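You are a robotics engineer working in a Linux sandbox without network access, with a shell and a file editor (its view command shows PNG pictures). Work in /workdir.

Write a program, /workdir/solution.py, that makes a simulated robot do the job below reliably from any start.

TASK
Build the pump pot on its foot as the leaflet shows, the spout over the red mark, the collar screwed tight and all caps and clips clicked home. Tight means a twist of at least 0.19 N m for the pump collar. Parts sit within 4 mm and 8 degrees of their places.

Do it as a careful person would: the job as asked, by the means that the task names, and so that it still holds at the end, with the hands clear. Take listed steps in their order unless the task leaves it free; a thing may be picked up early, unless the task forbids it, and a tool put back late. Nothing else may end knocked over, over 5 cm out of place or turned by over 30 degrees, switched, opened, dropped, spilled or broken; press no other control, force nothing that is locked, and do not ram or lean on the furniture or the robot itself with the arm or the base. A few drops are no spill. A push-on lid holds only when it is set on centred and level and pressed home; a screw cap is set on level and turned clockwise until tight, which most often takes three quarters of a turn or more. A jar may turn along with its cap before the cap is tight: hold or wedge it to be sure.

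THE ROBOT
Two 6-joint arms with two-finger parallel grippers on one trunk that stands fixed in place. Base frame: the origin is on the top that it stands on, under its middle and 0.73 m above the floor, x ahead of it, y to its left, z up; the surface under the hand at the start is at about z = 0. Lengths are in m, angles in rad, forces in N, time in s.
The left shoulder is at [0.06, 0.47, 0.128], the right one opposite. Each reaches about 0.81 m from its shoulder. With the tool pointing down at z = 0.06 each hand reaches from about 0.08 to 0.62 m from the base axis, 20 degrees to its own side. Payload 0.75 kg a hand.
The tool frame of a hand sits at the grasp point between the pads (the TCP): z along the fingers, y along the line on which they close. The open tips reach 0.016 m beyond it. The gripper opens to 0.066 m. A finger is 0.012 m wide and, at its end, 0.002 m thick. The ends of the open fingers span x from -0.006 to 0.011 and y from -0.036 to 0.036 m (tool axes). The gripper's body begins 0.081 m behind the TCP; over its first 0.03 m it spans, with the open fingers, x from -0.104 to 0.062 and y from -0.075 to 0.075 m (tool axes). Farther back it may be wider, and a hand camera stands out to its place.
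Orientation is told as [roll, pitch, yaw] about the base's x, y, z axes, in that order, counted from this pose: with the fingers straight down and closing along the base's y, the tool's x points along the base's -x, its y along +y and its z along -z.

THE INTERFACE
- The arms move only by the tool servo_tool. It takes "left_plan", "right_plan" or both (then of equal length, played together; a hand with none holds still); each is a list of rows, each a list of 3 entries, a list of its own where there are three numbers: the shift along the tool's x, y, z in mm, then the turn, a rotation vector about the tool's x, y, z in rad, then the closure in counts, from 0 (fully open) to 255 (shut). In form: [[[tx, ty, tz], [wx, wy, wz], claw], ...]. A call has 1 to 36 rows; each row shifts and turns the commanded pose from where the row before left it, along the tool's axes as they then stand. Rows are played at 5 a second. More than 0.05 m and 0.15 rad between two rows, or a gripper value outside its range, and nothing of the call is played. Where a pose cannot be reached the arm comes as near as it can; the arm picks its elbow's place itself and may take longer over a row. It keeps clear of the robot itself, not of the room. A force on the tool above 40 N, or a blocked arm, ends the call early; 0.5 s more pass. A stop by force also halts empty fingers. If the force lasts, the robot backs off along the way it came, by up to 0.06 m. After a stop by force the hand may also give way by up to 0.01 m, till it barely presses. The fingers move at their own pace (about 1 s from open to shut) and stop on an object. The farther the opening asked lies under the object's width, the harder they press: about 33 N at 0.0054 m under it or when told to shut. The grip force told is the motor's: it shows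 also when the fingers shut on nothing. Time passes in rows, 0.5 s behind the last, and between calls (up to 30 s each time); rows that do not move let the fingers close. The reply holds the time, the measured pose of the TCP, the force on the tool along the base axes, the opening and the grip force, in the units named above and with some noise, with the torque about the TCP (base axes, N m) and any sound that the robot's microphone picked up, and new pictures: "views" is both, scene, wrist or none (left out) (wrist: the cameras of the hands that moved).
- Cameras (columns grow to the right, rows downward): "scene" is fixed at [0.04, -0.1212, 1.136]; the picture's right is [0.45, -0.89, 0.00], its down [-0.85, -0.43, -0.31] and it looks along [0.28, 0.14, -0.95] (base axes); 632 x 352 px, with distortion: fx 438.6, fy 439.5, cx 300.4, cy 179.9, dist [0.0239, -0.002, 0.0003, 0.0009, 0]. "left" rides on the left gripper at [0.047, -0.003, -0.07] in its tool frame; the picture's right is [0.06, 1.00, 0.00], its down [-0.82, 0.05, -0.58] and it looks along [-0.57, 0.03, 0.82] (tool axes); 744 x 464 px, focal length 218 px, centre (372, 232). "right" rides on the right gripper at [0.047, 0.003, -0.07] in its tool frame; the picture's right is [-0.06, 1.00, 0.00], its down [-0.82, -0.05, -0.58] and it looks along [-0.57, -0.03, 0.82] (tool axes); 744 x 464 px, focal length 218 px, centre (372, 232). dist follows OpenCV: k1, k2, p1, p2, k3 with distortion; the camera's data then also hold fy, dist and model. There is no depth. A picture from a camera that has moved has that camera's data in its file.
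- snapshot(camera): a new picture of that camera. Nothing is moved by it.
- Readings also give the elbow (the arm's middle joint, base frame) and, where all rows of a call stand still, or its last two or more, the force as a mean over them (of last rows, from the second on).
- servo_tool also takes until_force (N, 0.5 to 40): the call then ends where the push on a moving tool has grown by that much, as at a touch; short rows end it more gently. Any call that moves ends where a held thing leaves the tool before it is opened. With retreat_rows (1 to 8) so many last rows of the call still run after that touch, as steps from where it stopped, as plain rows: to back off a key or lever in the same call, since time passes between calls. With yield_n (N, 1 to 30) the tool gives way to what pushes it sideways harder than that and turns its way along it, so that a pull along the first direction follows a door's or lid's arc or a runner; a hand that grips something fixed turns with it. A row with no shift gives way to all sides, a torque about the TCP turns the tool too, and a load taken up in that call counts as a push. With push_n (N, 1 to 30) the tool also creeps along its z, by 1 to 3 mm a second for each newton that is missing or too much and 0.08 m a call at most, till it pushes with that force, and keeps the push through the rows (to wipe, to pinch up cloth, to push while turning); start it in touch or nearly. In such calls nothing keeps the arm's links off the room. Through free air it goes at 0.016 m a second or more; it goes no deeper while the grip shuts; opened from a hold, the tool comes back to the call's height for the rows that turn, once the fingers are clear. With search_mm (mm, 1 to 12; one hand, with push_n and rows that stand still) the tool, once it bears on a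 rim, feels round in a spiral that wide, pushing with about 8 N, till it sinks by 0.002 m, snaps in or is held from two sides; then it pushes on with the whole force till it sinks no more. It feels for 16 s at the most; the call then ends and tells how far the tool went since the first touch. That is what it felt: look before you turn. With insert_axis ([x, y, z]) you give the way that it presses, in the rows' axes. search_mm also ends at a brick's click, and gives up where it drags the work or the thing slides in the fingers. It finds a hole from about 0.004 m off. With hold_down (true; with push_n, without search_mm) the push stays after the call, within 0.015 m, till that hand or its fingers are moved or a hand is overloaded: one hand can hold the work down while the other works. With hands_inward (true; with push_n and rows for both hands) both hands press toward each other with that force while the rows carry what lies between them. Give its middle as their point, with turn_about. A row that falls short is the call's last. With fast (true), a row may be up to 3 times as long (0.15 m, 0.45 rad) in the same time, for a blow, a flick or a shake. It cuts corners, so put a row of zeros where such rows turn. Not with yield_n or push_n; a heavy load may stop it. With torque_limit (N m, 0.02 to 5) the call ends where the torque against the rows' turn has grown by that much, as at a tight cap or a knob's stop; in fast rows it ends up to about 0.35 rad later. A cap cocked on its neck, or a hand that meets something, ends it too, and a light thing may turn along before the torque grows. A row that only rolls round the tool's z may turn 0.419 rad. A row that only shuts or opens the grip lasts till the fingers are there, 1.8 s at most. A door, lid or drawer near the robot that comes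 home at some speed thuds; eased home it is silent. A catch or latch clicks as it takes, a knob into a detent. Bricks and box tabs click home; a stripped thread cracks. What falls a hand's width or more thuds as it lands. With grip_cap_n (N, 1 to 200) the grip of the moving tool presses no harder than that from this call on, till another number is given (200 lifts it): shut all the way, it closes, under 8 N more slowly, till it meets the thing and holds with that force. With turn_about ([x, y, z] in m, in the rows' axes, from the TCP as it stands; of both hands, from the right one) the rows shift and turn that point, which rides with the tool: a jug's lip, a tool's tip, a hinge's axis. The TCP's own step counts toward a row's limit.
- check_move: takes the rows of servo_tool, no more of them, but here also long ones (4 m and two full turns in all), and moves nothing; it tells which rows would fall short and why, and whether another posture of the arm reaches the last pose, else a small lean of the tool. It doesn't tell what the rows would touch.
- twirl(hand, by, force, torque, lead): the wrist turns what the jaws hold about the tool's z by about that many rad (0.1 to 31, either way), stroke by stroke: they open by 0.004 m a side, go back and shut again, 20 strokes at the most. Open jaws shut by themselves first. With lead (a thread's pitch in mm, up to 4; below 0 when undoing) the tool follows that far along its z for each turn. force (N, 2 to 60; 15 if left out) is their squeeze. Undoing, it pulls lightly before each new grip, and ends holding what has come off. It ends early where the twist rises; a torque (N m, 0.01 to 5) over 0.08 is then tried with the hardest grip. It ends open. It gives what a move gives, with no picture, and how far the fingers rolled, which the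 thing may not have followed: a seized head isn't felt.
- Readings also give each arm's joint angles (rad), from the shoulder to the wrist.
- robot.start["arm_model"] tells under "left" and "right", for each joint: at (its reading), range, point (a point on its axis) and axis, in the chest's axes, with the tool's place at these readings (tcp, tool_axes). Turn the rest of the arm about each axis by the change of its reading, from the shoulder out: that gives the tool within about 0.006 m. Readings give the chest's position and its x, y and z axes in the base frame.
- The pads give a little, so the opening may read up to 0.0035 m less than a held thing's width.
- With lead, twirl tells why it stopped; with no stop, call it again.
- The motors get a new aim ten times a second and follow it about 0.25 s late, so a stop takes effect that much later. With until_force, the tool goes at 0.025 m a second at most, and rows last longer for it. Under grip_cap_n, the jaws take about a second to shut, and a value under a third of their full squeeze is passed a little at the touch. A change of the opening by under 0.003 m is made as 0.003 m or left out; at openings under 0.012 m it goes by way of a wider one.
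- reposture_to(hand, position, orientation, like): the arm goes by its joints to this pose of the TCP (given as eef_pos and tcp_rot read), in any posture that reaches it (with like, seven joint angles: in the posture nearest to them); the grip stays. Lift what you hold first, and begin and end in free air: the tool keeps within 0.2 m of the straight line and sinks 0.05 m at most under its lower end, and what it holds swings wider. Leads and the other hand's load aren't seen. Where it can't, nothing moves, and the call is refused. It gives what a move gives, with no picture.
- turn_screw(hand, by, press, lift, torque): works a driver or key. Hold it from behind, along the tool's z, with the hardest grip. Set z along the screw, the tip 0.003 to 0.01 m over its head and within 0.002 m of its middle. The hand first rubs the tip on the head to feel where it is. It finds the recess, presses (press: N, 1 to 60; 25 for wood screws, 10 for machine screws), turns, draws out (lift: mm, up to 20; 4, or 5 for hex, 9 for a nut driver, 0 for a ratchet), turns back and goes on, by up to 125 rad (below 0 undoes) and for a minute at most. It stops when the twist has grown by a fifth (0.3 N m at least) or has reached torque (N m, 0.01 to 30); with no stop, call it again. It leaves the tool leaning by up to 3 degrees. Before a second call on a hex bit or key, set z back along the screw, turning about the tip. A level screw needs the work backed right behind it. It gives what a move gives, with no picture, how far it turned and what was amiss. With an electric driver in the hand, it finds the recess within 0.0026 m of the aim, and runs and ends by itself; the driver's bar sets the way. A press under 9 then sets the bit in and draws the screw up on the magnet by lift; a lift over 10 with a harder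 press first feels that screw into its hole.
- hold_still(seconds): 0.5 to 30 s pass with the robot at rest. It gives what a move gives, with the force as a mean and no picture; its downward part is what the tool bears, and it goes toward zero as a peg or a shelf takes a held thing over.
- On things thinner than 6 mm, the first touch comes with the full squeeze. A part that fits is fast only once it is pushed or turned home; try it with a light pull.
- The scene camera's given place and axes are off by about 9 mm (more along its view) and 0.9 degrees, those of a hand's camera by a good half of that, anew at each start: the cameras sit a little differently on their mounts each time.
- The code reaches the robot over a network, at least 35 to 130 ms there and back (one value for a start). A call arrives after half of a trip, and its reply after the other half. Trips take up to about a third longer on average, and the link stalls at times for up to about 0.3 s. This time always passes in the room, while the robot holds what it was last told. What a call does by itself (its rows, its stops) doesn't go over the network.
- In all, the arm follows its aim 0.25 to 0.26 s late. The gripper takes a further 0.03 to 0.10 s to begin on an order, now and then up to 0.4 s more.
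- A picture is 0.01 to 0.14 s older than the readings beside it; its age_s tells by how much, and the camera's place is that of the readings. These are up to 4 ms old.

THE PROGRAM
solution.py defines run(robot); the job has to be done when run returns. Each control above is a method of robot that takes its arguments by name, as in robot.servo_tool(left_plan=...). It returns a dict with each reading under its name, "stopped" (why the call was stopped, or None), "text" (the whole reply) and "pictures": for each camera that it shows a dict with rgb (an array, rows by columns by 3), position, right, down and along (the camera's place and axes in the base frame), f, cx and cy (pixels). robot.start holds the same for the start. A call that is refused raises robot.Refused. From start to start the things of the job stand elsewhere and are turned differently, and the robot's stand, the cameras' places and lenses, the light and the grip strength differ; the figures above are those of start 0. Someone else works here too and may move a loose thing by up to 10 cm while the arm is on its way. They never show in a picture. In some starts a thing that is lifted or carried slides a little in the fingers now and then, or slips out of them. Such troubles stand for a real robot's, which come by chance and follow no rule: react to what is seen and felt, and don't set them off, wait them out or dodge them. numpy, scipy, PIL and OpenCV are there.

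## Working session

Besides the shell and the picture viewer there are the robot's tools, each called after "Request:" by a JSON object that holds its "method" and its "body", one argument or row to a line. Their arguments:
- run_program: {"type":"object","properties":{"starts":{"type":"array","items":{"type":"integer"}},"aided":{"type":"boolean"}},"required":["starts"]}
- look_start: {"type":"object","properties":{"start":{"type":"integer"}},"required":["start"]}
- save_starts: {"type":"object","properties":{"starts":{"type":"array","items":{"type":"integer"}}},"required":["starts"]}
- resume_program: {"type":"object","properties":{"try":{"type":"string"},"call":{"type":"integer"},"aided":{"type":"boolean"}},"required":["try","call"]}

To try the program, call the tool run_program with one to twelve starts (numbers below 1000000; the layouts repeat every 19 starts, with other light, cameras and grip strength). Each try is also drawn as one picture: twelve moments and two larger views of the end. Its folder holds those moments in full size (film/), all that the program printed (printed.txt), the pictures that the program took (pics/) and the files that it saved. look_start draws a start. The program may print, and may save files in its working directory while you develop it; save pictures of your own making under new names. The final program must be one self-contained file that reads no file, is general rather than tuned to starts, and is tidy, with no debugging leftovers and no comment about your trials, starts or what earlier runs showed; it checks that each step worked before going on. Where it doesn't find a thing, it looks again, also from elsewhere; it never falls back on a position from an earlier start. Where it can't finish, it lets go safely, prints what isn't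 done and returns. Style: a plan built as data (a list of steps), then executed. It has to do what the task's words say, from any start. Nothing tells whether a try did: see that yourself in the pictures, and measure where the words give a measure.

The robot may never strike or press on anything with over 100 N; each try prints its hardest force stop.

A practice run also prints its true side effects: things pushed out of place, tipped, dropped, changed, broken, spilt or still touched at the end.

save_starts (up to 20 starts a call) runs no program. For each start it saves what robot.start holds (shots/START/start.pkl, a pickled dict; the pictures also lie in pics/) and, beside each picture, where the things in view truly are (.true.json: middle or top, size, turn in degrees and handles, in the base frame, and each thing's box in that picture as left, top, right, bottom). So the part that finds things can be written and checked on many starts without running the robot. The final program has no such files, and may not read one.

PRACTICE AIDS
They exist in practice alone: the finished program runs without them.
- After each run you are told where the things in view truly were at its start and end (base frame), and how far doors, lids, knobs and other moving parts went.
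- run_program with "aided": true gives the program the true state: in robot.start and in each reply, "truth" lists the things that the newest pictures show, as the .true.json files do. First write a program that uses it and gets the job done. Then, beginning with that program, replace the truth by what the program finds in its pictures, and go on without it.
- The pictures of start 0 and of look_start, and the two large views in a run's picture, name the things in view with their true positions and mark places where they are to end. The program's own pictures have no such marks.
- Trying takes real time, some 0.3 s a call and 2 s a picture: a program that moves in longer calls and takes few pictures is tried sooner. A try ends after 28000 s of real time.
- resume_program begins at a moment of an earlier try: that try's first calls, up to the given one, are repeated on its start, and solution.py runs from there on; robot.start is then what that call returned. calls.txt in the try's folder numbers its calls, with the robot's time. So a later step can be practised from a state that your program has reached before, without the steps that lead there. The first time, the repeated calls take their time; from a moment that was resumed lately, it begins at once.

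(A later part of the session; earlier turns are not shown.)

```bash
cd /workdir && cat src/s7_job.py
```

```text
# ---------------------------------------------------------------- the job

@dataclass
class Step:
    action: str
    part: str = ""
    on: str = ""            # the part of the pot that it is centred by
    height: float = 0.0     # of its underside in the finished pot
    entry: float = 0.0      # how far above that it first meets the pot
    lift: float = 0.0       # how far above that it has to be carried, if farther
    let_go: float = 0.0     # how far above that the fingers have to let it go
    press: float = 0.0      # the most force that it is pressed with to click home
    offset: float = 0.0     # of its place, from the axis toward the red mark
    aside: float = 0.0      # how far from the side it is brought in


PLAN = [
    Step("survey"),
    Step("fit", "ball ring", "foot", 0.008, entry=0.008),
    Step("fit", "bottom pan", "foot", 0.016, entry=0.016),
    Step("fit", "pivot cap", "bottom pan", 0.020, entry=0.012, press=25),
    Step("fit", "liner seat", "bottom pan", 0.020, entry=0.016),
    Step("fit", "glass liner", "bottom pan", 0.038, entry=0.008),
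    Step("fit", "steel jacket", "bottom pan", 0.0205, entry=0.024, lift=0.152),
    Step("fit", "trim band", "steel jacket", 0.044, entry=0.107, let_go=0.102),
    Step("fit", "neck seal", "glass liner", 0.151, entry=0.021, let_go=0.0195),
    Step("fit", "shoulder", "steel jacket", 0.141, entry=0.010, lift=0.036, press=30),
    Step("fit", "riser tube", "shoulder", 0.052, entry=0.119, lift=0.171, let_go=0.054),
    Step("fit", "spout", "shoulder", 0.1635, entry=0.010, press=27, offset=0.0563),
    Step("fit", "bellows", "shoulder", 0.186, entry=0.0375, let_go=0.0205),
    Step("fit", "spring", "shoulder", 0.1895, entry=0.025, lift=0.034, let_go=0.012),
    Step("fit", "push plate", "shoulder", 0.216, entry=0.007),
    Step("fit", "collar", "shoulder", 0.218, entry=0.006, lift=0.027),
    Step("screw", "collar", "shoulder", 0.212),
    Step("fit", "press cap", "collar", 0.236, entry=0.008, press=27),
    Step("fit", "handle", "shoulder", 0.1635, entry=0.013, press=27, aside=0.05),
    Step("align", "handle"),
]

ATTEMPTS = 5
PECKS = [(r * np.cos(a), r * np.sin(a)) for r, count in ((0, 1), (0.0013, 5), (0, 1), (0.0026, 8))
         for a in np.arange(count) * 2 * np.pi * 3 / count]     # where a part feels for its place
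HOVER = 0.015           # how far over the pot a part is held for a look
THREAD = 0.003 / (2 * np.pi)
DRAG = 2.5              # the force that a hand reads as it goes down through free air
MARK = Shape(blocks=[FOOT.blocks[0] * 1000])


class Job:
    def __init__(self, robot):
        self.scene = Scene([Arm(robot, side) for side in ("left", "right")])
        self.eyes = Eyes(self.scene)
        self.failures = 0       # in the step at hand

    # ---- taking and letting go

    def confirm(self, name, hold, spread, least):
        """Measures a part from the hand that is coming for it; gives the tool's pose at the grasp, and the view."""
        scene, before, view = self.scene, self.scene.at[name], self.eyes.look(hold.arm)
        found = self.eyes.locate(name, [view], spread)
        if found.quality < least / (1 + self.failures) or norm((found.T - before)[:3, 3]) > 0.008:
            scene.doubts.add(name)
            raise Trouble(f"the {name} is not where it was")
        round_part = PARTS[name].spins > 2 and not PARTS[name].keyed
        scene.at[name] = found.T @ turn(Z, -yaw_of(inv(before) @ found.T) * round_part)
        return scene.at[name] @ hold.alike @ hold.grasp, view

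    def approach(self, name, hold, spread):
        """Brings the open fingers round a part, by two close looks at it; gives the tool's pose there."""
        arm, scene = hold.arm, self.scene
        arm.jaws(opening_for(hold.width, hold.room))
        scene.go(arm, arm.reach(scene.at[name] @ hold.alike @ hold.grasp @ shift(z=-BACK_OFF)))
        T, view = self.confirm(name, hold, spread, SURE)
        self.eyes.review(view, name)
        if any(norm((scene.at[other] - T)[:2, 3]) < 0.25 for other in scene.doubts) and not self.failures:
            raise Trouble(f"something near the {name} has been moved")
        arm.glide(T @ shift(z=-0.022))
        arm.settle(T @ shift(z=-0.022), within=0.0015)
        T, _ = self.confirm(name, hold, spread / 2, 0.7 * SURE)
        arm.glide(T @ shift(z=-0.004), 0.25)
        arm.nudge(T @ shift(z=-0.002))
        arm.settle(T, within=0.0008)
        if norm((arm.tool() - T)[:3, 3]) > 0.005:
            scene.doubts.add(name)
            raise Trouble(f"the fingers do not get round the {name}")
        return T

    def take(self, name, hold):
        arm, scene = hold.arm, self.scene
        scene.park(scene.other(arm))
        T = self.approach(name, hold, ON_TABLE)
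        scene.held[arm] = name, inv(scene.at.pop(name) @ hold.alike) @ arm.tool()
        arm.jaws(0, PARTS[name].squeeze)
        arm.glide(shift(z=PARTS[name].rise) @ T, 0.2)
        arm.glide(scene.way_out(arm), 0.25)
        if self.eyes.measure_hold(self.eyes.look(arm)) < SURE / (1 + self.failures):
            arm.glide(shift(z=PARTS[name].rise) @ T, 0.25)
            arm.glide(T, 0.2)
            self.let_go(arm)
            scene.doubts.add(name)
            raise Trouble(f"the {name} does not sit right in the hand")

    def let_go(self, arm):
        """Eases off, opens the fingers and draws them back."""
        arm.nudge(arm.tool(), 0)
        gripped, opening = arm.width, opening_for(arm.width, 0.008)
        arm.jaws(opening)
        if arm.width < opening - 0.003:         # the fingers are not to stay wedged in anything
            arm.jaws((gripped + arm.width) / 2)
        if arm in self.scene.held:
            name, grasp = self.scene.held.pop(arm)
            self.scene.at[name] = arm.tool() @ inv(grasp)
        arm.glide(arm.tool() @ shift(z=-BACK_OFF), 0.3)

    def lower(self, arm, T, point, force, until=-0.01, free=1.0):
        """Brings the tool straight down toward T, till a click, a push of that force, or the height until.

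        Heights are those of a point in the tool's frame, over where it lies at T; above the height free it is in
        free air. It gives the height that is left.
        """
        def height():
            return (apply(arm.tool(), point) - apply(T, point))[2]

        push, arm.clicked = 0.0, False
        for _ in range(90):
            before = height()
            if before < until + 0.0007 or push > force + 12 or arm.clicked:
                break
            wanted = max(before - 0.003, until)
            arm.nudge(shift(z=wanted) @ T, 0.35 * (wanted > free),
                      arm.give(apply(arm.tool(), point), [0, 0, 0, 0, 0, -push]))
            felt = arm.force[2] - DRAG
            if felt > force and before - height() < 0.0008:
                break
            push += (height() - wanted) * (1000 if min(felt, force - 7) > 3 else 400 * (wanted <= free))
        return height()

    def lower_part(self, arm, goal, *limits):
        grasp = self.scene.held[arm][1]
        return self.lower(arm, goal @ grasp, inv(grasp)[:3, 3], *limits)

    def put_down(self, arm, spots=()):
        """Sets the held part on the table: at one of the given spots if it can, else at a free one."""
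        scene = self.scene
        name, grasp = scene.held[arm]
        for spot in [*spots, *(spot for rest in PARTS[name].rests for spot in scene.free_spots(name, rest, 25))]:
            with suppress(NoWay):
                spot = scene.turned_to_suit(arm, spot, UP * RISE)
                scene.go(arm, arm.reach(shift(z=RISE) @ spot @ grasp))
                break
        else:
            raise Trouble(f"there is no place to put the {name} down")
        self.eyes.measure_hold(self.eyes.look(arm))
        arm.glide(shift(z=0.008) @ spot @ scene.held[arm][1], 0.25)
        self.lower_part(arm, spot, 3, -0.006, 0.004)
        self.let_go(arm)
        scene.at[name] = shift(*(scene.at[name] - spot)[:2, 3]) @ spot
        found = self.eyes.locate(name, [self.eyes.look(arm)], ON_TABLE)
        if found.quality > SURE:
            scene.at[name] = found.T
        else:
            scene.doubts.add(name)

    # ---- building

    def place_of(self, step):
        at = self.scene.at
        yaw = yaw_of(at["shoulder" if step.on == "shoulder" else "foot"])
        return shift(*at[step.on][:2, 3], step.height) @ turn(Z, yaw) @ shift(y=-step.offset)

    def sight(self, arm, step, goal):
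        """Measures the held part and the pot in one picture; gives the goal as it lies in that picture."""
        view, scene = self.eyes.look(arm), self.scene
        if self.eyes.measure_hold(view) < 0.6 * SURE / (1 + self.failures):
            self.put_down(arm)
            raise Trouble(f"the {step.part} is not to be seen in the hand")
        before, found = self.place_of(step), self.eyes.locate(step.on, [view], ON_POT)
        if found.quality > 0.5 * SURE and found.count > 30:
            scene.move_pot(shift(*(found.T - scene.at[step.on])[:2, 3]))
            scene.at[step.on] = scene.at[step.on] @ turn(Z, yaw_of(inv(scene.at[step.on]) @ found.T) * PARTS[step.on].keyed)
        elif found.count > 100 * (1 + self.failures):
            scene.doubts.add("foot")
            raise Trouble("the pot is not where it was")
        return self.place_of(step) @ inv(before) @ goal

    def insert(self, arm, step, goal, way):
        """Carries the held part over the pot, feels it into its place, and lets it go."""
        scene, entry, top = self.scene, step.entry - step.let_go, way[2]

        def tool(height, x=0.0, y=0.0):
            return shift(x, y, height) @ goal @ scene.held[arm][1]

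        if norm((arm.tool() - tool(0))[:2, 3]) > 0.02:
            scene.go(arm, arm.reach(tool(top, *way[:2])))
            goal = self.sight(arm, step, goal)
            for height in [top] * (step.aside > 0 or step.lift > step.entry):
                arm.glide(tool(height), 0.3)
                arm.settle(tool(height), inv(scene.held[arm][1])[:3, 3], 0.001, 3)
        for count, aside in enumerate(PECKS):
            if count % 5 == 1 or count == 0 and (step.aside or step.lift or self.failures):
                arm.glide(tool(entry + HOVER), 0.3)
                goal = self.sight(arm, step, goal)
            arm.glide(tool(entry + 0.008, *aside), 0.25)
            arm.settle(tool(entry + 0.005, *aside), inv(scene.held[arm][1])[:3, 3], 0.0007, 4)
            left = self.lower_part(arm, shift(*aside) @ goal, 4, 0.0 if step.let_go else -0.01, entry)
            entered = left < max(entry - 0.004, 0.003)
            if step.press and not arm.clicked and (entered or count == 6):
                self.lower_part(arm, shift(*aside) @ goal, step.press)
            elif entered and left > 0.004 and not step.press and not step.let_go:
                self.lower_part(arm, shift(*aside) @ goal, 11, 0.001)
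            if arm.clicked if step.press else entered:
                return self.let_go(arm)
        arm.glide(tool(top), 0.3)
        scene.doubts.add("foot")
        raise Trouble(f"the {step.part} does not go into its place")

    def ease_down(self, step):
        """Presses on the high side of a ring that has caught on its way down; gives the arm that did it."""
        scene, profile = self.scene, PARTS[step.part].shape.profile
        T, choices = scene.at[step.part], []
        side, lean, heading, roll = RANDOM.uniform((-0.6, 0, -1, -np.pi), (0.6, 1.1, 1, np.pi), (500, 4)).T
        sides = turn(Z, np.arctan2(-T[1, 2], -T[0, 2]) + side)
        tools = sides @ turn(Z, heading) @ turn(Y, np.pi + lean) @ turn(Z, roll)
        inward = (tools[:, :3, 0] * sides[:, :3, 0]).sum(1) < 0
        corners = np.where(inward[:, None], (0.0083, 0, 0.016), (-0.0021, 0, 0.016))
        spots = scene.at[step.on][:3, 3] + sides[:, :3, 0] * (profile[:, 0].min() + 0.0012)
        spots[:, 2] = max(T[2, 3] - 0.012, step.height + 0.001) + profile[:, 1].max()
        tools[:, :3, 3] = spots - (tools[:, :3, :3] @ corners[..., None])[..., 0]
        start = T[2, 3] + profile[:, 0].max() * tilt_of(T) + profile[:, 1].max() + 0.01 - spots[0, 2]
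        for arm in scene.arms:
            costs = scene.rate(arm, tools, 0.002, UP * start, scene.things([step.part]), 0.001) + 2 * side ** 2 + lean ** 2
            choices += [(costs[k], arm, tools[k], corners[k]) for k, in best_of(costs, 1)]
        if not choices:
            raise Trouble(f"no finger gets at the {step.part}")
        _, arm, end, corner = min(choices, key=lambda choice: choice[0])
        scene.park(scene.other(arm))
        arm.jaws(0.001)
        scene.go(arm, arm.reach(shift(z=start) @ end @ shift(z=-0.03)))
        found = self.eyes.locate(step.on, [self.eyes.look(arm)], ON_POT)
        if found.quality > SURE:
            end = shift(*(found.T - scene.at[step.on])[:2, 3]) @ end
        arm.glide(shift(z=start) @ end, 0.25)
        arm.settle(shift(z=start) @ end, corner)
        self.lower(arm, end, corner, 7, 0.0, start - 0.008)
        arm.glide(shift(z=0.005) @ arm.tool() @ shift(z=-BACK_OFF), 0.3)
        arm.jaws(0.04)
        return arm

    def check_home(self, step, arm):
        """Sees to it that a part sits in its place, with pictures from other sides where one leaves a doubt."""
        scene, name, goal = self.scene, step.part, self.place_of(step)
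        views = [self.eyes.look(arm)]
        self.eyes.review(views[0], name)
        for _ in range(12):
            found = self.eyes.measure_seat(name, goal, step.entry, views)
            seen = found.quality > (SURE if len(views) == 1 else 0.7 * SURE)
            if seen and abs(found.T - goal)[:3, 3].max() < 0.0035 and tilt_of(found.T) < 0.12:
                scene.at[name] = pose(turn(Z, yaw_of(found.T))[:3, :3], np.r_[found.T[:2, 3], step.height])
                return
            if len(views) < 3:
                scene.at[name] = found.T if seen else goal
                views.append(self.eyes.look_at(PARTS[name].shape, scene.at[name], views, [name]))
            elif seen and step.let_go and found.T[2, 3] < step.height + step.entry - 0.002:
                views = [self.eyes.look(self.ease_down(step))]
            else:
                break
        if not seen:
            scene.doubts.add(name)
        raise Trouble(f"the {name} does not sit in its place")

    # ---- the steps

    def survey(self, _):
        self.eyes.survey(self.eyes.look_round(self.scene.arms))

    def fit(self, step):
        scene, name = self.scene, step.part
        for _ in range(6):
            goal, stop = shift(z=step.let_go) @ self.place_of(step), None
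            ways = {arm: goal[:3, 1] * step.aside * np.sign(apply(inv(goal), arm.shoulder)[1])
                    + UP * (max(step.lift, step.entry) - step.let_go + HOVER) for arm in scene.arms}
            if not scene.held:
                wanted = scene.lying_on(name) or name
                if wanted == name:
                    hold, stop = scene.next_move(name, goal, ways)
                else:
                    hold, stop = scene.next_move(wanted)
                self.take(wanted, hold)
            (arm, (wanted, _)), = scene.held.items()
            if wanted == name and stop is None:
                with suppress(NoRoom):
                    self.insert(arm, step, scene.turned_to_suit(arm, goal, ways[arm]), ways[arm])
                    if step.press:
                        scene.at[name] = self.place_of(step)
                    else:
                        self.check_home(step, arm)
                    return scene.pot.append(name)
            self.put_down(arm, [] if stop is None else [stop])
        raise Trouble(f"no hand can bring the {name} to its place")

    def screw(self, step):
        """One hand holds the tower of the pot; the other turns the collar stroke by stroke till it is tight."""
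        scene = self.scene
        holding, turning = scene.screwing_holds()
        helper, arm = holding.arm, turning.arm
        scene.park(arm)
        self.approach("shoulder", holding, ON_POT)
        helper.jaws(0)
        self.approach("collar", turning, ON_POT)
        collar, turned, twists, tight = scene.at["collar"], 0.0, [], False

        def tool_at(angle):
            sunk = np.clip(THREAD * turned, 0, max(collar[2, 3] - step.height, 0))
            return shift(z=-sunk) @ collar @ turn(Z, -angle) @ turning.grasp

        while not tight and turned < 7 * np.pi:
            arm.jaws(0)
            angle, rise = 0.0, np.zeros(1)
            while angle < STROKE * np.pi / 12 and not tight:
                stride = 0.14 if rise[-1] < 0.14 else 0.035
                angle, turned = angle + stride, turned + stride
                arm.nudge(tool_at(angle), 0, arm.give(collar[:3, 3], [0, 0, 0, 0, 0, -3 - 2 * self.failures]))
                twists.append(-arm.torque @ arm.tool()[:3, 2])
                rise = np.array(twists) - min(np.percentile(twists, 30), 0.15)
                tight = len(rise) > 1 and rise[-2:].min() > 0.42 or len(rise) > 16 and rise[-16:].min() > 0.24
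            arm.nudge(arm.tool(), 0)
            arm.jaws(FULL_OPEN)
            if not tight:
                arm.travel([arm.reach(tool_at(back)) for back in np.linspace(angle, 0, 7)[1:]])
                arm.settle(tool_at(0), within=0.0012, tries=3)
        log('screwed', turned, np.round(twists, 2).tolist())  # DEV
        self.let_go(arm)
        self.let_go(helper)
        if not tight:
            raise Trouble("the collar does not get tight")
        self.check_home(step, arm)

    def align(self, step):
        """Turns the pot on its foot, by the handle, till the spout is over the red mark."""
        scene, eyes = self.scene, self.eyes
        for _ in range(4):
            views = []
            for shape, name in ((MARK, "foot"), (SHOULDER, "shoulder"), (MARK, "foot")):
                views.append(eyes.look_at(shape, scene.at[name], views, [name]))
            for name in ("foot", "shoulder"):
                found = eyes.locate(name, views, ON_POT * [1, 1, 3, 1, 1, 1])
                if found.quality < 0.5 * SURE:
                    scene.doubts.add("foot")
                    raise Trouble(f"the {name} is not to be seen")
                scene.at[name] = found.T
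            error = yaw_of(inv(scene.at["shoulder"]) @ scene.at["foot"])
            log('align error', np.degrees(error))  # DEV
            if abs(error) < 0.03:
                return
            scene.at[step.part] = scene.at["shoulder"] @ shift(z=(scene.at[step.part] - scene.at["shoulder"])[2, 3])
            hold = min((scene.best_hold(step.part, arm, scene.rate_grasps(arm, step.part, scene.at[step.part], UP * 0, ROOMY))
                        for arm in scene.arms), key=lambda hold: hold.cost)
            scene.park(scene.other(hold.arm))
            self.approach(step.part, hold, ON_POT)
            hold.arm.jaws(0)
            axis = shift(*scene.at["shoulder"][:2, 3])
            swing = axis @ turn(Z, np.clip(error, -0.5, 0.5)) @ inv(axis)
            T = swing @ hold.arm.tool()
            hold.arm.glide(T, 0.2)
            hold.arm.settle(T, tries=3)
            self.let_go(hold.arm)
            for name in ("shoulder", "spout", step.part):
                scene.at[name] = swing @ scene.at[name]
        raise Trouble("the spout does not stay over the red mark")

    # ---- when something goes wrong

    def recover(self):
        """Takes the hands out of whatever they were in the midst of."""
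        scene = self.scene
        for arm in scene.arms:
            if arm in scene.held and arm.width < EMPTY:
                name, grasp = scene.held.pop(arm)
                scene.at[name] = shift(*(arm.tool() @ inv(grasp))[:2, 3])
                scene.doubts.add(name)
            with suppress(Trouble):
                if scene.clearance(arm, arm.q[None], scene.load(arm)) > 0.01:
                    continue
                if arm in scene.held:
                    arm.glide(shift(z=0.03) @ arm.tool(), 0.25)
                else:
                    self.let_go(arm)

    def carry_out(self, step):
        """Does a step, with new attempts after a trouble; tells whether it is done."""
        self.scene.slack = 0.0
        for self.failures in range(ATTEMPTS):
            try:
                for name in sorted(self.scene.doubts):
                    if not self.eyes.find_again(name) and name in self.scene.pot + [step.part]:
                        raise Trouble(f"the {name} is nowhere to be seen")
                    self.scene.doubts.discard(name)
                getattr(self, step.action)(step)
                return True
            except Trouble as trouble:
                print(f"{step.action} {step.part}: {trouble}")
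                self.recover()
        return False

    def finish(self):
        """Puts down what a hand still holds, and takes the hands away."""
        for arm in self.scene.arms:
            with suppress(Trouble):
                if arm in self.scene.held:
                    self.put_down(arm)
                self.scene.park(arm)


def run(robot):
    job = Job(robot)
    left = list(PLAN)
    while left and job.carry_out(left[0]):
        left.pop(0)
    job.finish()
    print("Not done: " + ", ".join(f"{step.action} {step.part}" for step in left) if left else "The pump pot is built.")
```

```bash
cd /workdir && cat src/dbg.py m1.py ed.py mk lg sh.py rp.py
```

```text
# ======== development harness
import pickle, os, time, sys, traceback
np.set_printoptions(precision=1,suppress=True,linewidth=200)
NAMES={'turntable foot':'foot','wide glass liner':'glass liner','pump bellows':'bellows','pump spring':'spring','pot shoulder':'shoulder','pouring spout':'spout','pump collar':'collar','carrying handle':'handle','handle rest':'handle holder','tube stand':'riser stand'}
class Spy:
    def __init__(s,r,n=0): LOGF[0]=open('log.txt','w');s.r=r;s.start=r.start;s.Refused=r.Refused;s.n=n;s.clock=r.start.get('clock',0);s.truth={};s.seen=set();s.note(r.start)
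    def note(s,d):
        if d.get('truth'): s.seen=set()
        for t in d.get('truth') or []:
            o=s.truth.get(NAMES.get(t['name'],t['name']))
            if o and SPY[0] and norm(np.array(o['centre'])-t['centre'])>.012 and (max(o['centre'][2],t['centre'][2])<.03 or t['name'] in('wide glass liner','pot shoulder','carrying handle','tube stand','steel jacket') and t['centre'][2]<.075) and abs(o['centre'][2]-t['centre'][2])<.003: log('MOVED',t['name'],o['centre'],t['centre'])
            s.truth[NAMES.get(t['name'],t['name'])]=t;s.seen.add(NAMES.get(t['name'],t['name']))
    def __getattr__(s,k):
        def f(**kw):
            assert s.clock<LIMIT[0],'dev time limit';assert not os.path.exists('/workdir/STOP'),'dev stop';d=getattr(s.r,k)(**kw);s.n+=1;s.clock=d.get('clock',s.clock);s.note(d)
            for l in d['text'].split('\n'):
                if not l.startswith(('left_','right_','chest','clock','left joints','right joints','taken','stops so','every row')) and l.strip(): log('  >>',l[:200])
            return d
        return f
LIMIT=[2100];SPY=[None];LOGF=[None]
def log(*a): _print('[%d %.0f]'%(SPY[0].n,SPY[0].clock) if SPY[0] else '',*a,flush=True,file=LOGF[0] or sys.stdout)
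_print=print
def print(*a,**k):
    _print(*a,**k)
    if SPY[0]: log('!!',*a)
def dmm(T): x=untwist(T);return '%s° %smm'%(np.degrees(x[:3]),x[3:]*1e3)
def nameof(shape): return next((n for n,p in PARTS.items() if p.shape is shape),'?')
def overlay(v,shape,Ts,others=(),n=300,half=None):
    P=apply(Ts[-1],shape.middle);a=P-v.T[:3,3];D=norm(a);a=a/D;r=unit(np.cross(v.T[:3,1],a));d=np.cross(a,r);half=half or min(shape.radius*1.25+.008,D*1.3)
    uu,vv=np.meshgrid(*[np.linspace(-half,half,n)]*2);m=v.project(P+uu[...,None]*r+vv[...,None]*d).astype('f')
    im=np.ascontiguousarray((255*(cv2.remap(v.rgb,m[...,0],m[...,1],cv2.INTER_CUBIC)[...,::-1]/255.)**.65).astype('uint8'))
    for T,c in zip(Ts[::-1],((0,255,0),(255,0,255))):
        Xp=v.outline(shape,T,others,max(3,half/D*v.f/14))[0]-v.T[:3,3]
        for w in (np.c_[Xp@r,Xp@d]/(Xp@a)[:,None]*D/half+1)/2*(n-1): cv2.circle(im,tuple((np.clip(w,-99,999)*16).astype(int).tolist()),13,c,-1,cv2.LINE_AA,4)
    return im
def vsave(v):
    if not hasattr(v,'tag'):
        v.tag='%04d'%SPY[0].n+'_%d'%FITS[0];cv2.imwrite('fits/v%s.png'%v.tag,v.rgb)
    return dict(tag=v.tag,f=v.f,centre=v.centre,side=v.arm.side,q=v.q,width=v.width,balls=v.balls,errors=v.arm.errors,mount=v.arm.mount,table=v.arm.table)
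_match=match;FITS=[0];QUIET=[0]
def match(shape,colour,T,views,spread,frame=None,others=()):
    r=_match(shape,colour,T,views,spread,frame,others)
    if QUIET[0] or not SPY[0]: return r
    n=nameof(shape);t=SPY[0].truth.get(n) if n in SPY[0].seen else None;FITS[0]+=1;tag='%04d_%03d_%s'%(SPY[0].n,FITS[0],n.replace(' ',''))
    F=pose(position=apply(T,shape.middle)) if frame is None else frame;who=[f.name for f in traceback.extract_stack() if f.name in('approach','take','sight','check_home','put_down','align','ease_down')][-1:]
    log('fit',*who,n,'hand' if frame is not None else '','m%.2f c%.2f n%d'%(r.match,r.colour,r.count),'moved',dmm(inv(F)@r.T@inv(T)@F),'mid',apply(r.T,shape.middle)*1e3,'tilt %.1f'%np.degrees(tilt_of(r.T)),*(['true',np.array(t['centre'])*1e3,t['tilt'],t['yaw']] if t else []))
    os.makedirs('fits',exist_ok=True)
    for k,v in enumerate(views[-1:]):
        im=overlay(v,shape,[r.T],others);cv2.putText(im,tag+' %.2f'%r.quality,(2,12),0,.42,(0,0,255));cv2.imwrite('fits/%s.jpg'%tag,im)
    pickle.dump((n,T,[vsave(v) for v in views],spread,frame,[(nameof(s),a) for s,a in others],r.T,t),open('fits/%s.pkl'%tag,'wb'))
    return r
def hush(cls,name):
    f=getattr(cls,name)
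    def g(*a,**k):
        QUIET[0]+=1
        try: return f(*a,**k)
        finally: QUIET[0]-=1
    setattr(cls,name,g)
hush(Eyes,'survey');hush(Eyes,'review');hush(Eyes,'find_again')
def trace(cls,name,show=lambda *a,**k:''):
    f=getattr(cls,name)
    def g(*a,**k):
        r=f(*a,**k)
        if SPY[0]: log(name,show(r,*a,**k))
        return r
    setattr(cls,name,g)
trace(Scene,'next_move',lambda r,s,n,*a,**k:'%s %s w%.0f cost %.1f pitch %.0f stop %s'%(n,r[0].arm.side,r[0].width*1e3,r[0].cost,np.degrees(np.pi-tilt_of(r[0].grasp)),None if r[1] is None else r[1][:2,3]*1e3))
trace(Eyes,'find',lambda r,s,n,*a,**k:'%s m%.2f c%.2f %s tilt %.0f %s'%(n,r.match,r.colour,apply(r.T,PARTS[n].shape.middle)*1e3,np.degrees(tilt_of(r.T)),SPY[0].truth.get(n,{}).get('centre','')))
trace(Eyes,'review',lambda r,s,*a:s.scene.doubts or '')
trace(Arm,'jaws',lambda r,s,*a,**k:'%s %.1f'%(s.side,s.width*1e3))
trace(Arm,'settle',lambda r,s,T,point=PAD,*a,**k:str((apply(s.tool(),point)-apply(T,point))*1e3)+' %.1f°'%np.degrees(norm(untwist(inv(T)@s.tool())[:3])))
_play=Arm.play;WATCH=[None]
def play(s,aims,*a,**k):
    r=_play(s,aims,*a,**k)
    if WATCH[0]: G,g=WATCH[0];log('   at',(apply(s.tool(),g)-apply(G,g))*1e3,'%.1f°'%np.degrees(norm(untwist(inv(G)@s.tool())[:3])),'F',s.force,'w%.1f'%(s.width*1e3))
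    return r
Arm.play=play
_lower=Job.lower
def lower(s,arm,T,point,force,*a,**k):
    WATCH[0]=(T,point)
    try: r=_lower(s,arm,T,point,force,*a,**k)
    finally: WATCH[0]=None
    log('lower',force,(apply(arm.tool(),point)-apply(T,point))*1e3,'F',arm.force);return r
Job.lower=lower
_check=Job.check_home
def check_home(s,step,arm):
    try: _check(s,step,arm)
    except Trouble as e:
        t=SPY[0].truth.get(step.part);G=s.place_of(step);m=apply(G,PARTS[step.part].shape.middle)
        if t and abs(t['centre'][2]-m[2])<.004 and norm(np.array(t['centre'])-m)<.015:
            print('FALSE ALARM',e);s.scene.at[step.part]=G;s.scene.doubts.discard(step.part)
        else: raise
Job.check_home=check_home
def save(job,tag):
    sc=job.scene;S=dict(n=SPY[0].n,at=sc.at,pot=sc.pot,doubts=sc.doubts,held={a.side:v for a,v in sc.held.items()},arms=[{k:v for k,v in a.__dict__.items() if k!='robot'} for a in sc.arms])
    pickle.dump(S,open('ck_%s.pkl'%tag,'wb'));log('== checkpoint',tag,*(['TRUE',*[np.array(SPY[0].truth[n]['centre'])*1e3 for n in sc.pot[-1:] if n in SPY[0].truth]]))
def restore(robot,path):
    S=pickle.load(open(path,'rb'));SPY[0]=Spy(robot,S['n']);job=Job.__new__(Job);arms=[]
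    for d in S['arms']: a=Arm.__new__(Arm);a.__dict__.update(d);a.robot=SPY[0];arms.append(a)
    sc=job.scene=Scene(arms);job.eyes=Eyes(sc);job.failures=0;sc.at,sc.pot,sc.doubts=S['at'],S['pot'],S['doubts'];sc.room=[(ROOM,sc.at['shelf']),(LEAFLET,sc.at['shelf'])]
    sc.held={a:S['held'][a.side] for a in arms if a.side in S['held']};return job
def devrun(robot,ck=None,first=0,last=99):
    if ck: job=restore(robot,ck)
    else: SPY[0]=Spy(robot);job=Job(SPY[0])
    try:
        for k,step in list(enumerate(PLAN))[first:last+1]:
            log('=====',k,step.action,step.part)
            if not job.carry_out(step): print('GAVE UP',k,step.action,step.part);break
            save(job,k)
        else: print('BUILT')
        job.finish()
    except Exception: log(traceback.format_exc());raise


def run(robot):
    devrun(robot)
def sub(f,a,b):
    f='/workdir/src/'+{'1':'s1_geom','2':'s2_parts','3':'s3_see','4':'s4_arm','5':'s5_plan','6':'s6_survey','7':'s7_job','d':'dbg'}[str(f)]+'.py'
    s=open(f).read();assert s.count(a)==1,(f,a,s.count(a));open(f,'w').write(s.replace(a,b))
#!/bin/bash
# ./mk main.py : development build
cd /workdir; cat src/s[0-9]*.py src/dbg.py $1 > solution.py; python -c "import ast;ast.parse(open('solution.py').read())"
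#!/bin/bash
# ./lg RUN [from-pattern] : short log
f=$(ls -d runs/$1*|head -1)/log.txt
grep -v "   at \|] settle\|] jaws" $f | cut -c1-175 | sed -n "/${2:-.}/,\$p"
import sys,glob,cv2,numpy as np
# sh.py RUN pattern... -> v/a.png
run=glob.glob('runs/%s*'%sys.argv[1])[0];fs=[]
for p in sys.argv[2:] or ['']: fs+=sorted(glob.glob(run+'/fits/*%s*.jpg'%p))
ims=[cv2.resize(cv2.imread(f),(300,300)) for f in fs[:30]];c=min(len(ims),5)
while len(ims)%c: ims.append(np.zeros_like(ims[0]))
cv2.imwrite('v/a.png',np.vstack([np.hstack(ims[i:i+c]) for i in range(0,len(ims),c)]));print(len(fs))
# replay of saved fits
import sol,pickle,glob,cv2,numpy as np,os
from sol import *
def arm_of(d):
    a=Arm.__new__(Arm);a.side=d['side'];a.sign=-1 if a.side=='left' else 1;a.shoulder=np.array([.06,-.47*a.sign,.128]);a.errors=d['errors'];a.mount=d['mount'];a.table=d['table'];a.q=d['q'];a.width=d['width'];return a
def view_of(folder,d):
    return View(dict(rgb=cv2.imread(folder+'/v%s.png'%d['tag']),f=d['f'],cx=d['centre'][0]+.5,cy=d['centre'][1]+.5),arm_of(d),d['balls'])
def loadfit(p):
    n,T,vs,spread,frame,others,R,t=pickle.load(open(p,'rb'))
    return n,T,[view_of(os.path.dirname(p),d) for d in vs],spread,frame,[(PARTS[k].shape,a) for k,a in others if k in PARTS],R,t
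import json
def job_at(run,ck):
    class R: start={};Refused=Exception
    cwd=os.getcwd();os.chdir('/tmp');job=restore(R(),os.path.join(cwd,'runs',run,'ck_%s.pkl'%ck));os.chdir(cwd);sol.SPY[0]=None;sol.LOGF[0]=None;return job
def pic_view(job,path,width=.012):
    d=json.load(open(path+'.json'));arm=job.scene.arms[path.endswith('right')];d['rgb']=cv2.imread(path+'.png')[...,::-1].copy()
    arm.q=arm.solve(camera_pose(d)@inv(arm.mount));arm.width=width;o=job.scene.other(arm)
    balls=[np.column_stack(one.balls(one.q, hand_balls(one.width))) for one in (arm, o)]
    return View(d,arm,balls[0][:4])
def pics_after(run,call,n):
    L=sorted((int(os.path.basename(p).split('_')[0]),p[:-4]) for p in glob.glob('runs/%s/pics/*.png'%run));return [p for k,p in L if k>call][:n]
def pics_after_ck(job,run,n):
    L=pics_after(run,0,9999);cams=[(a.links(a.q)[2]@a.mount)[:3,3] for a in job.scene.arms if abs(a.q-a.home).max()>.1]
    k=max(i for i,p in enumerate(L) if min(norm(np.array(json.load(open(p+'.json'))['position'])-c) for c in cams)<.0006);return L[k+1:k+1+n]
```

```bash
cd /workdir && for d in runs/032_start*; do echo "#### $d"; grep -h "!!\|MOVED\|stopped\|heard: .*thud" $d/log.txt | cut -c1-170 | head -40; done
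```

```text
#### runs/032_start0
[269 347] !! fit steel jacket: something near the steel jacket has been moved
[401 524]   >> heard: thud
[1144 1405] !! screw collar: the collar does not get tight
[1458 1714] !! fit handle: the handle does not go into its place
[1639 1897] !! fit handle: the handle does not go into its place
[1841 2091] !! fit handle: the handle does not go into its place
#### runs/032_start1
[436 494] !! fit steel jacket: the steel jacket does not sit in its place
[767 836] MOVED pouring spout [0.07, -0.072, 0.007] [0.022, -0.082, 0.007]
[768 836] MOVED pouring spout [0.022, -0.082, 0.007] [-0.018, -0.09, 0.007]
[768 836] !! fit spout: the spout is not where it was
[777 856] !! fit spout: no hand can take the spout
[777 856] !! fit spout: no hand can take the spout
[777 856] !! fit spout: no hand can take the spout
[777 856] !! fit spout: no hand can take the spout
[777 856] !! GAVE UP 11 fit spout
#### runs/032_start10
[384 472]   >> heard: thud
[405 495] !! fit neck seal: the right arm cannot go that way
[421 508] !! fit neck seal: the right arm cannot go that way
[441 527] !! fit neck seal: the right arm cannot go that way
[457 540] !! fit neck seal: the right arm cannot go that way
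[473 552] !! fit neck seal: the right arm cannot go that way
[473 552] !! GAVE UP 8 fit neck seal
#### runs/032_start11
[379 475] !! fit trim band: the left arm did not get where it was sent
[1398 1620] !! fit handle: the handle does not go into its place
[1402 1631] MOVED turntable foot [0.345, -0.03, 0.016] [0.349, -0.043, 0.016]
[1402 1631] MOVED ball ring [0.351, -0.028, 0.012] [0.356, -0.043, 0.012]
[1582 1801] !! fit handle: the handle does not go into its place
[1657 1932] !! align handle: the shoulder is not to be seen
[1721 2040] !! align handle: the foot is nowhere to be seen
#### runs/032_start12
[1318 1527] !! BUILT
#### runs/032_start13
[863 1011] !! fit spout: the right arm cannot reach that far
[865 1014] !! fit spout: there is no place to put the spout down
[865 1014] !! fit spout: there is no place to put the spout down
[865 1014] !! fit spout: there is no place to put the spout down
[865 1014] !! fit spout: there is no place to put the spout down
[865 1014] !! GAVE UP 11 fit spout
#### runs/032_start14
[386 504]   >> heard: thud
[484 631] !! fit riser tube: the spout is not where it was
[718 958] !! FALSE ALARM the bellows does not sit in its place
[818 1085] MOVED pump collar [0.396, -0.195, 0.011] [0.398, -0.271, 0.011]
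[820 1086] !! fit collar: the collar is not where it was
[1270 1617] !! BUILT
#### runs/032_start2
[583 760] !! fit trim band: the trim band does not sit in its place
[1127 1338] !! fit spout: the spout does not go into its place
[1168 1410] !! fit spout: the foot is nowhere to be seen
[1204 1473] !! fit spout: the foot is nowhere to be seen
[1240 1538] !! fit spout: the foot is nowhere to be seen
[1279 1605] !! fit spout: the foot is nowhere to be seen
[1279 1605] !! GAVE UP 11 fit spout
[1281 1614]   >> stopped in row 34 (left hand): the force on the tool passed its limit at 55 N (the readings are from after the stop); the commanded pose is now the measu
#### runs/032_start4
[81 141]   >> stopped in row 6 (left hand): the held thing left the tool; the commanded pose is now the measured one
[82 142] !! fit ball ring: the left hand is empty
[631 810] MOVED pouring spout [0.36, 0.225, 0.007] [0.449, 0.264, 0.007]
[633 811] !! fit spout: the spout is not where it was
[828 1074] !! FALSE ALARM the bellows does not sit in its place
[950 1216]   >> stopped in row 7 (right hand): the held thing left the tool; the commanded pose is now the measured one
[951 1216] !! fit collar: the right hand is empty
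[1404 1782] !! align handle: the handle is not where it was
[1444 1850]   >> stopped in row 1 (left hand): the force on the tool passed its limit at 40 N (the readings are from after the stop); the commanded pose is now the measur
[1444 1850] !! align handle: the left arm was stopped: stopped in row 1 (left hand): the force on the tool passed its limit at 40 N (the readings are from after the stop)
[1461 1890] !! align handle: the handle is not where it was
[1481 1934] !! BUILT
#### runs/032_start5
[245 326] !! fit glass liner: the glass liner is not where it was
[254 340] !! fit glass liner: no hand can take the glass liner
[254 340] !! fit glass liner: no hand can take the glass liner
[254 340] !! fit glass liner: no hand can take the glass liner
[254 340] !! fit glass liner: no hand can take the glass liner
[254 340] !! GAVE UP 5 fit glass liner
#### runs/032_start6
[705 806] !! fit shoulder: the shoulder does not go into its place
[842 946] !! fit shoulder: the shoulder does not go into its place
[860 979] !! fit shoulder: the right arm cannot reach that far
[875 1001] MOVED pot shoulder [0.122, 0.058, 0.041] [0.119, 0.044, 0.041]
[1030 1171] !! fit shoulder: the shoulder does not go into its place
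[1056 1234]   >> stopped in row 32 (left hand): the force on the tool passed its limit at 40 N (the readings are from after the stop); the commanded pose is now the measu
[1056 1234] !! fit shoulder: the left arm was stopped: stopped in row 32 (left hand): the force on the tool passed its limit at 40 N (the readings are from after the stop
[1062 1241] !! GAVE UP 9 fit shoulder
#### runs/032_start8
[1165 1416] !! screw collar: the collar does not get tight
[1377 1653]   >> heard: thud, thud
[1394 1687] !! align handle: the handle is not where it was
[1422 1754] !! align handle: the handle is not where it was
[1446 1801] !! align handle: the handle is not where it was
[1464 1838] !! BUILT
```

```bash
cd /workdir && for d in runs/032_start*; do echo "#### $d" $(grep -h "=====" $d/log.txt | awk '{gsub(/\]/,"",$2); printf "%s:%s ", $4, $2}'); done; ls runs/032_start0 | head -50
```

```text
#### runs/032_start0 0:0 1:90 2:162 3:208 4:247 5:290 6:334 7:463 8:528 9:563 10:619 11:687 12:820 13:878 14:932 15:985 16:1045 17:1478 18:1527
#### runs/032_start1 0:0 1:88 2:156 3:201 4:247 5:288 6:326 7:542 8:592 9:637 10:754 11:827
#### runs/032_start10 0:0 1:88 2:198 3:242 4:286 5:327 6:366 7:427 8:475
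#### runs/032_start11 0:0 1:88 2:157 3:201 4:237 5:291 6:334 7:457 8:518 9:557 10:663 11:736 12:899 13:951 14:1003 15:1050 16:1101 17:1424 18:1483 19:1893
#### runs/032_start12 0:0 1:90 2:154 3:205 4:264 5:305 6:345 7:415 8:464 9:506 10:573 11:652 12:802 13:863 14:928 15:980 16:1033 17:1246 18:1310 19:1450
#### runs/032_start13 0:0 1:90 2:159 3:201 4:277 5:319 6:363 7:475 8:525 9:570 10:624 11:701
#### runs/032_start14 0:0 1:95 2:169 3:216 4:256 5:298 6:344 7:456 8:508 9:548 10:620 11:811 12:881 13:958 14:1026 15:1074 16:1160 17:1422 18:1476 19:1594
#### runs/032_start2 0:0 1:91 2:161 3:209 4:278 5:329 6:368 7:492 8:796 9:891 10:960 11:1042
#### runs/032_start4 0:0 1:91 2:204 3:251 4:291 5:334 6:376 7:446 8:514 9:558 10:628 11:800 12:996 13:1074 14:1140 15:1192 16:1302 17:1496 18:1560 19:1663
#### runs/032_start5 0:0 1:91 2:164 3:215 4:262 5:320
#### runs/032_start6 0:0 1:92 2:162 3:209 4:255 5:297 6:339 7:506 8:559 9:654
#### runs/032_start8 0:0 1:88 2:157 3:202 4:256 5:300 6:336 7:395 8:446 9:485 10:539 11:699 12:856 13:904 14:956 15:1001 16:1053 17:1498 18:1548 19:1644
calls.txt
ck_0.pkl
ck_1.pkl
ck_10.pkl
ck_11.pkl
ck_12.pkl
ck_13.pkl
ck_14.pkl
ck_15.pkl
ck_16.pkl
ck_17.pkl
ck_2.pkl
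ck_3.pkl
ck_4.pkl
ck_5.pkl
ck_6.pkl
ck_7.pkl
ck_8.pkl
ck_9.pkl
film
film.png
fits
log.txt
pics
printed.txt
solution.py
```

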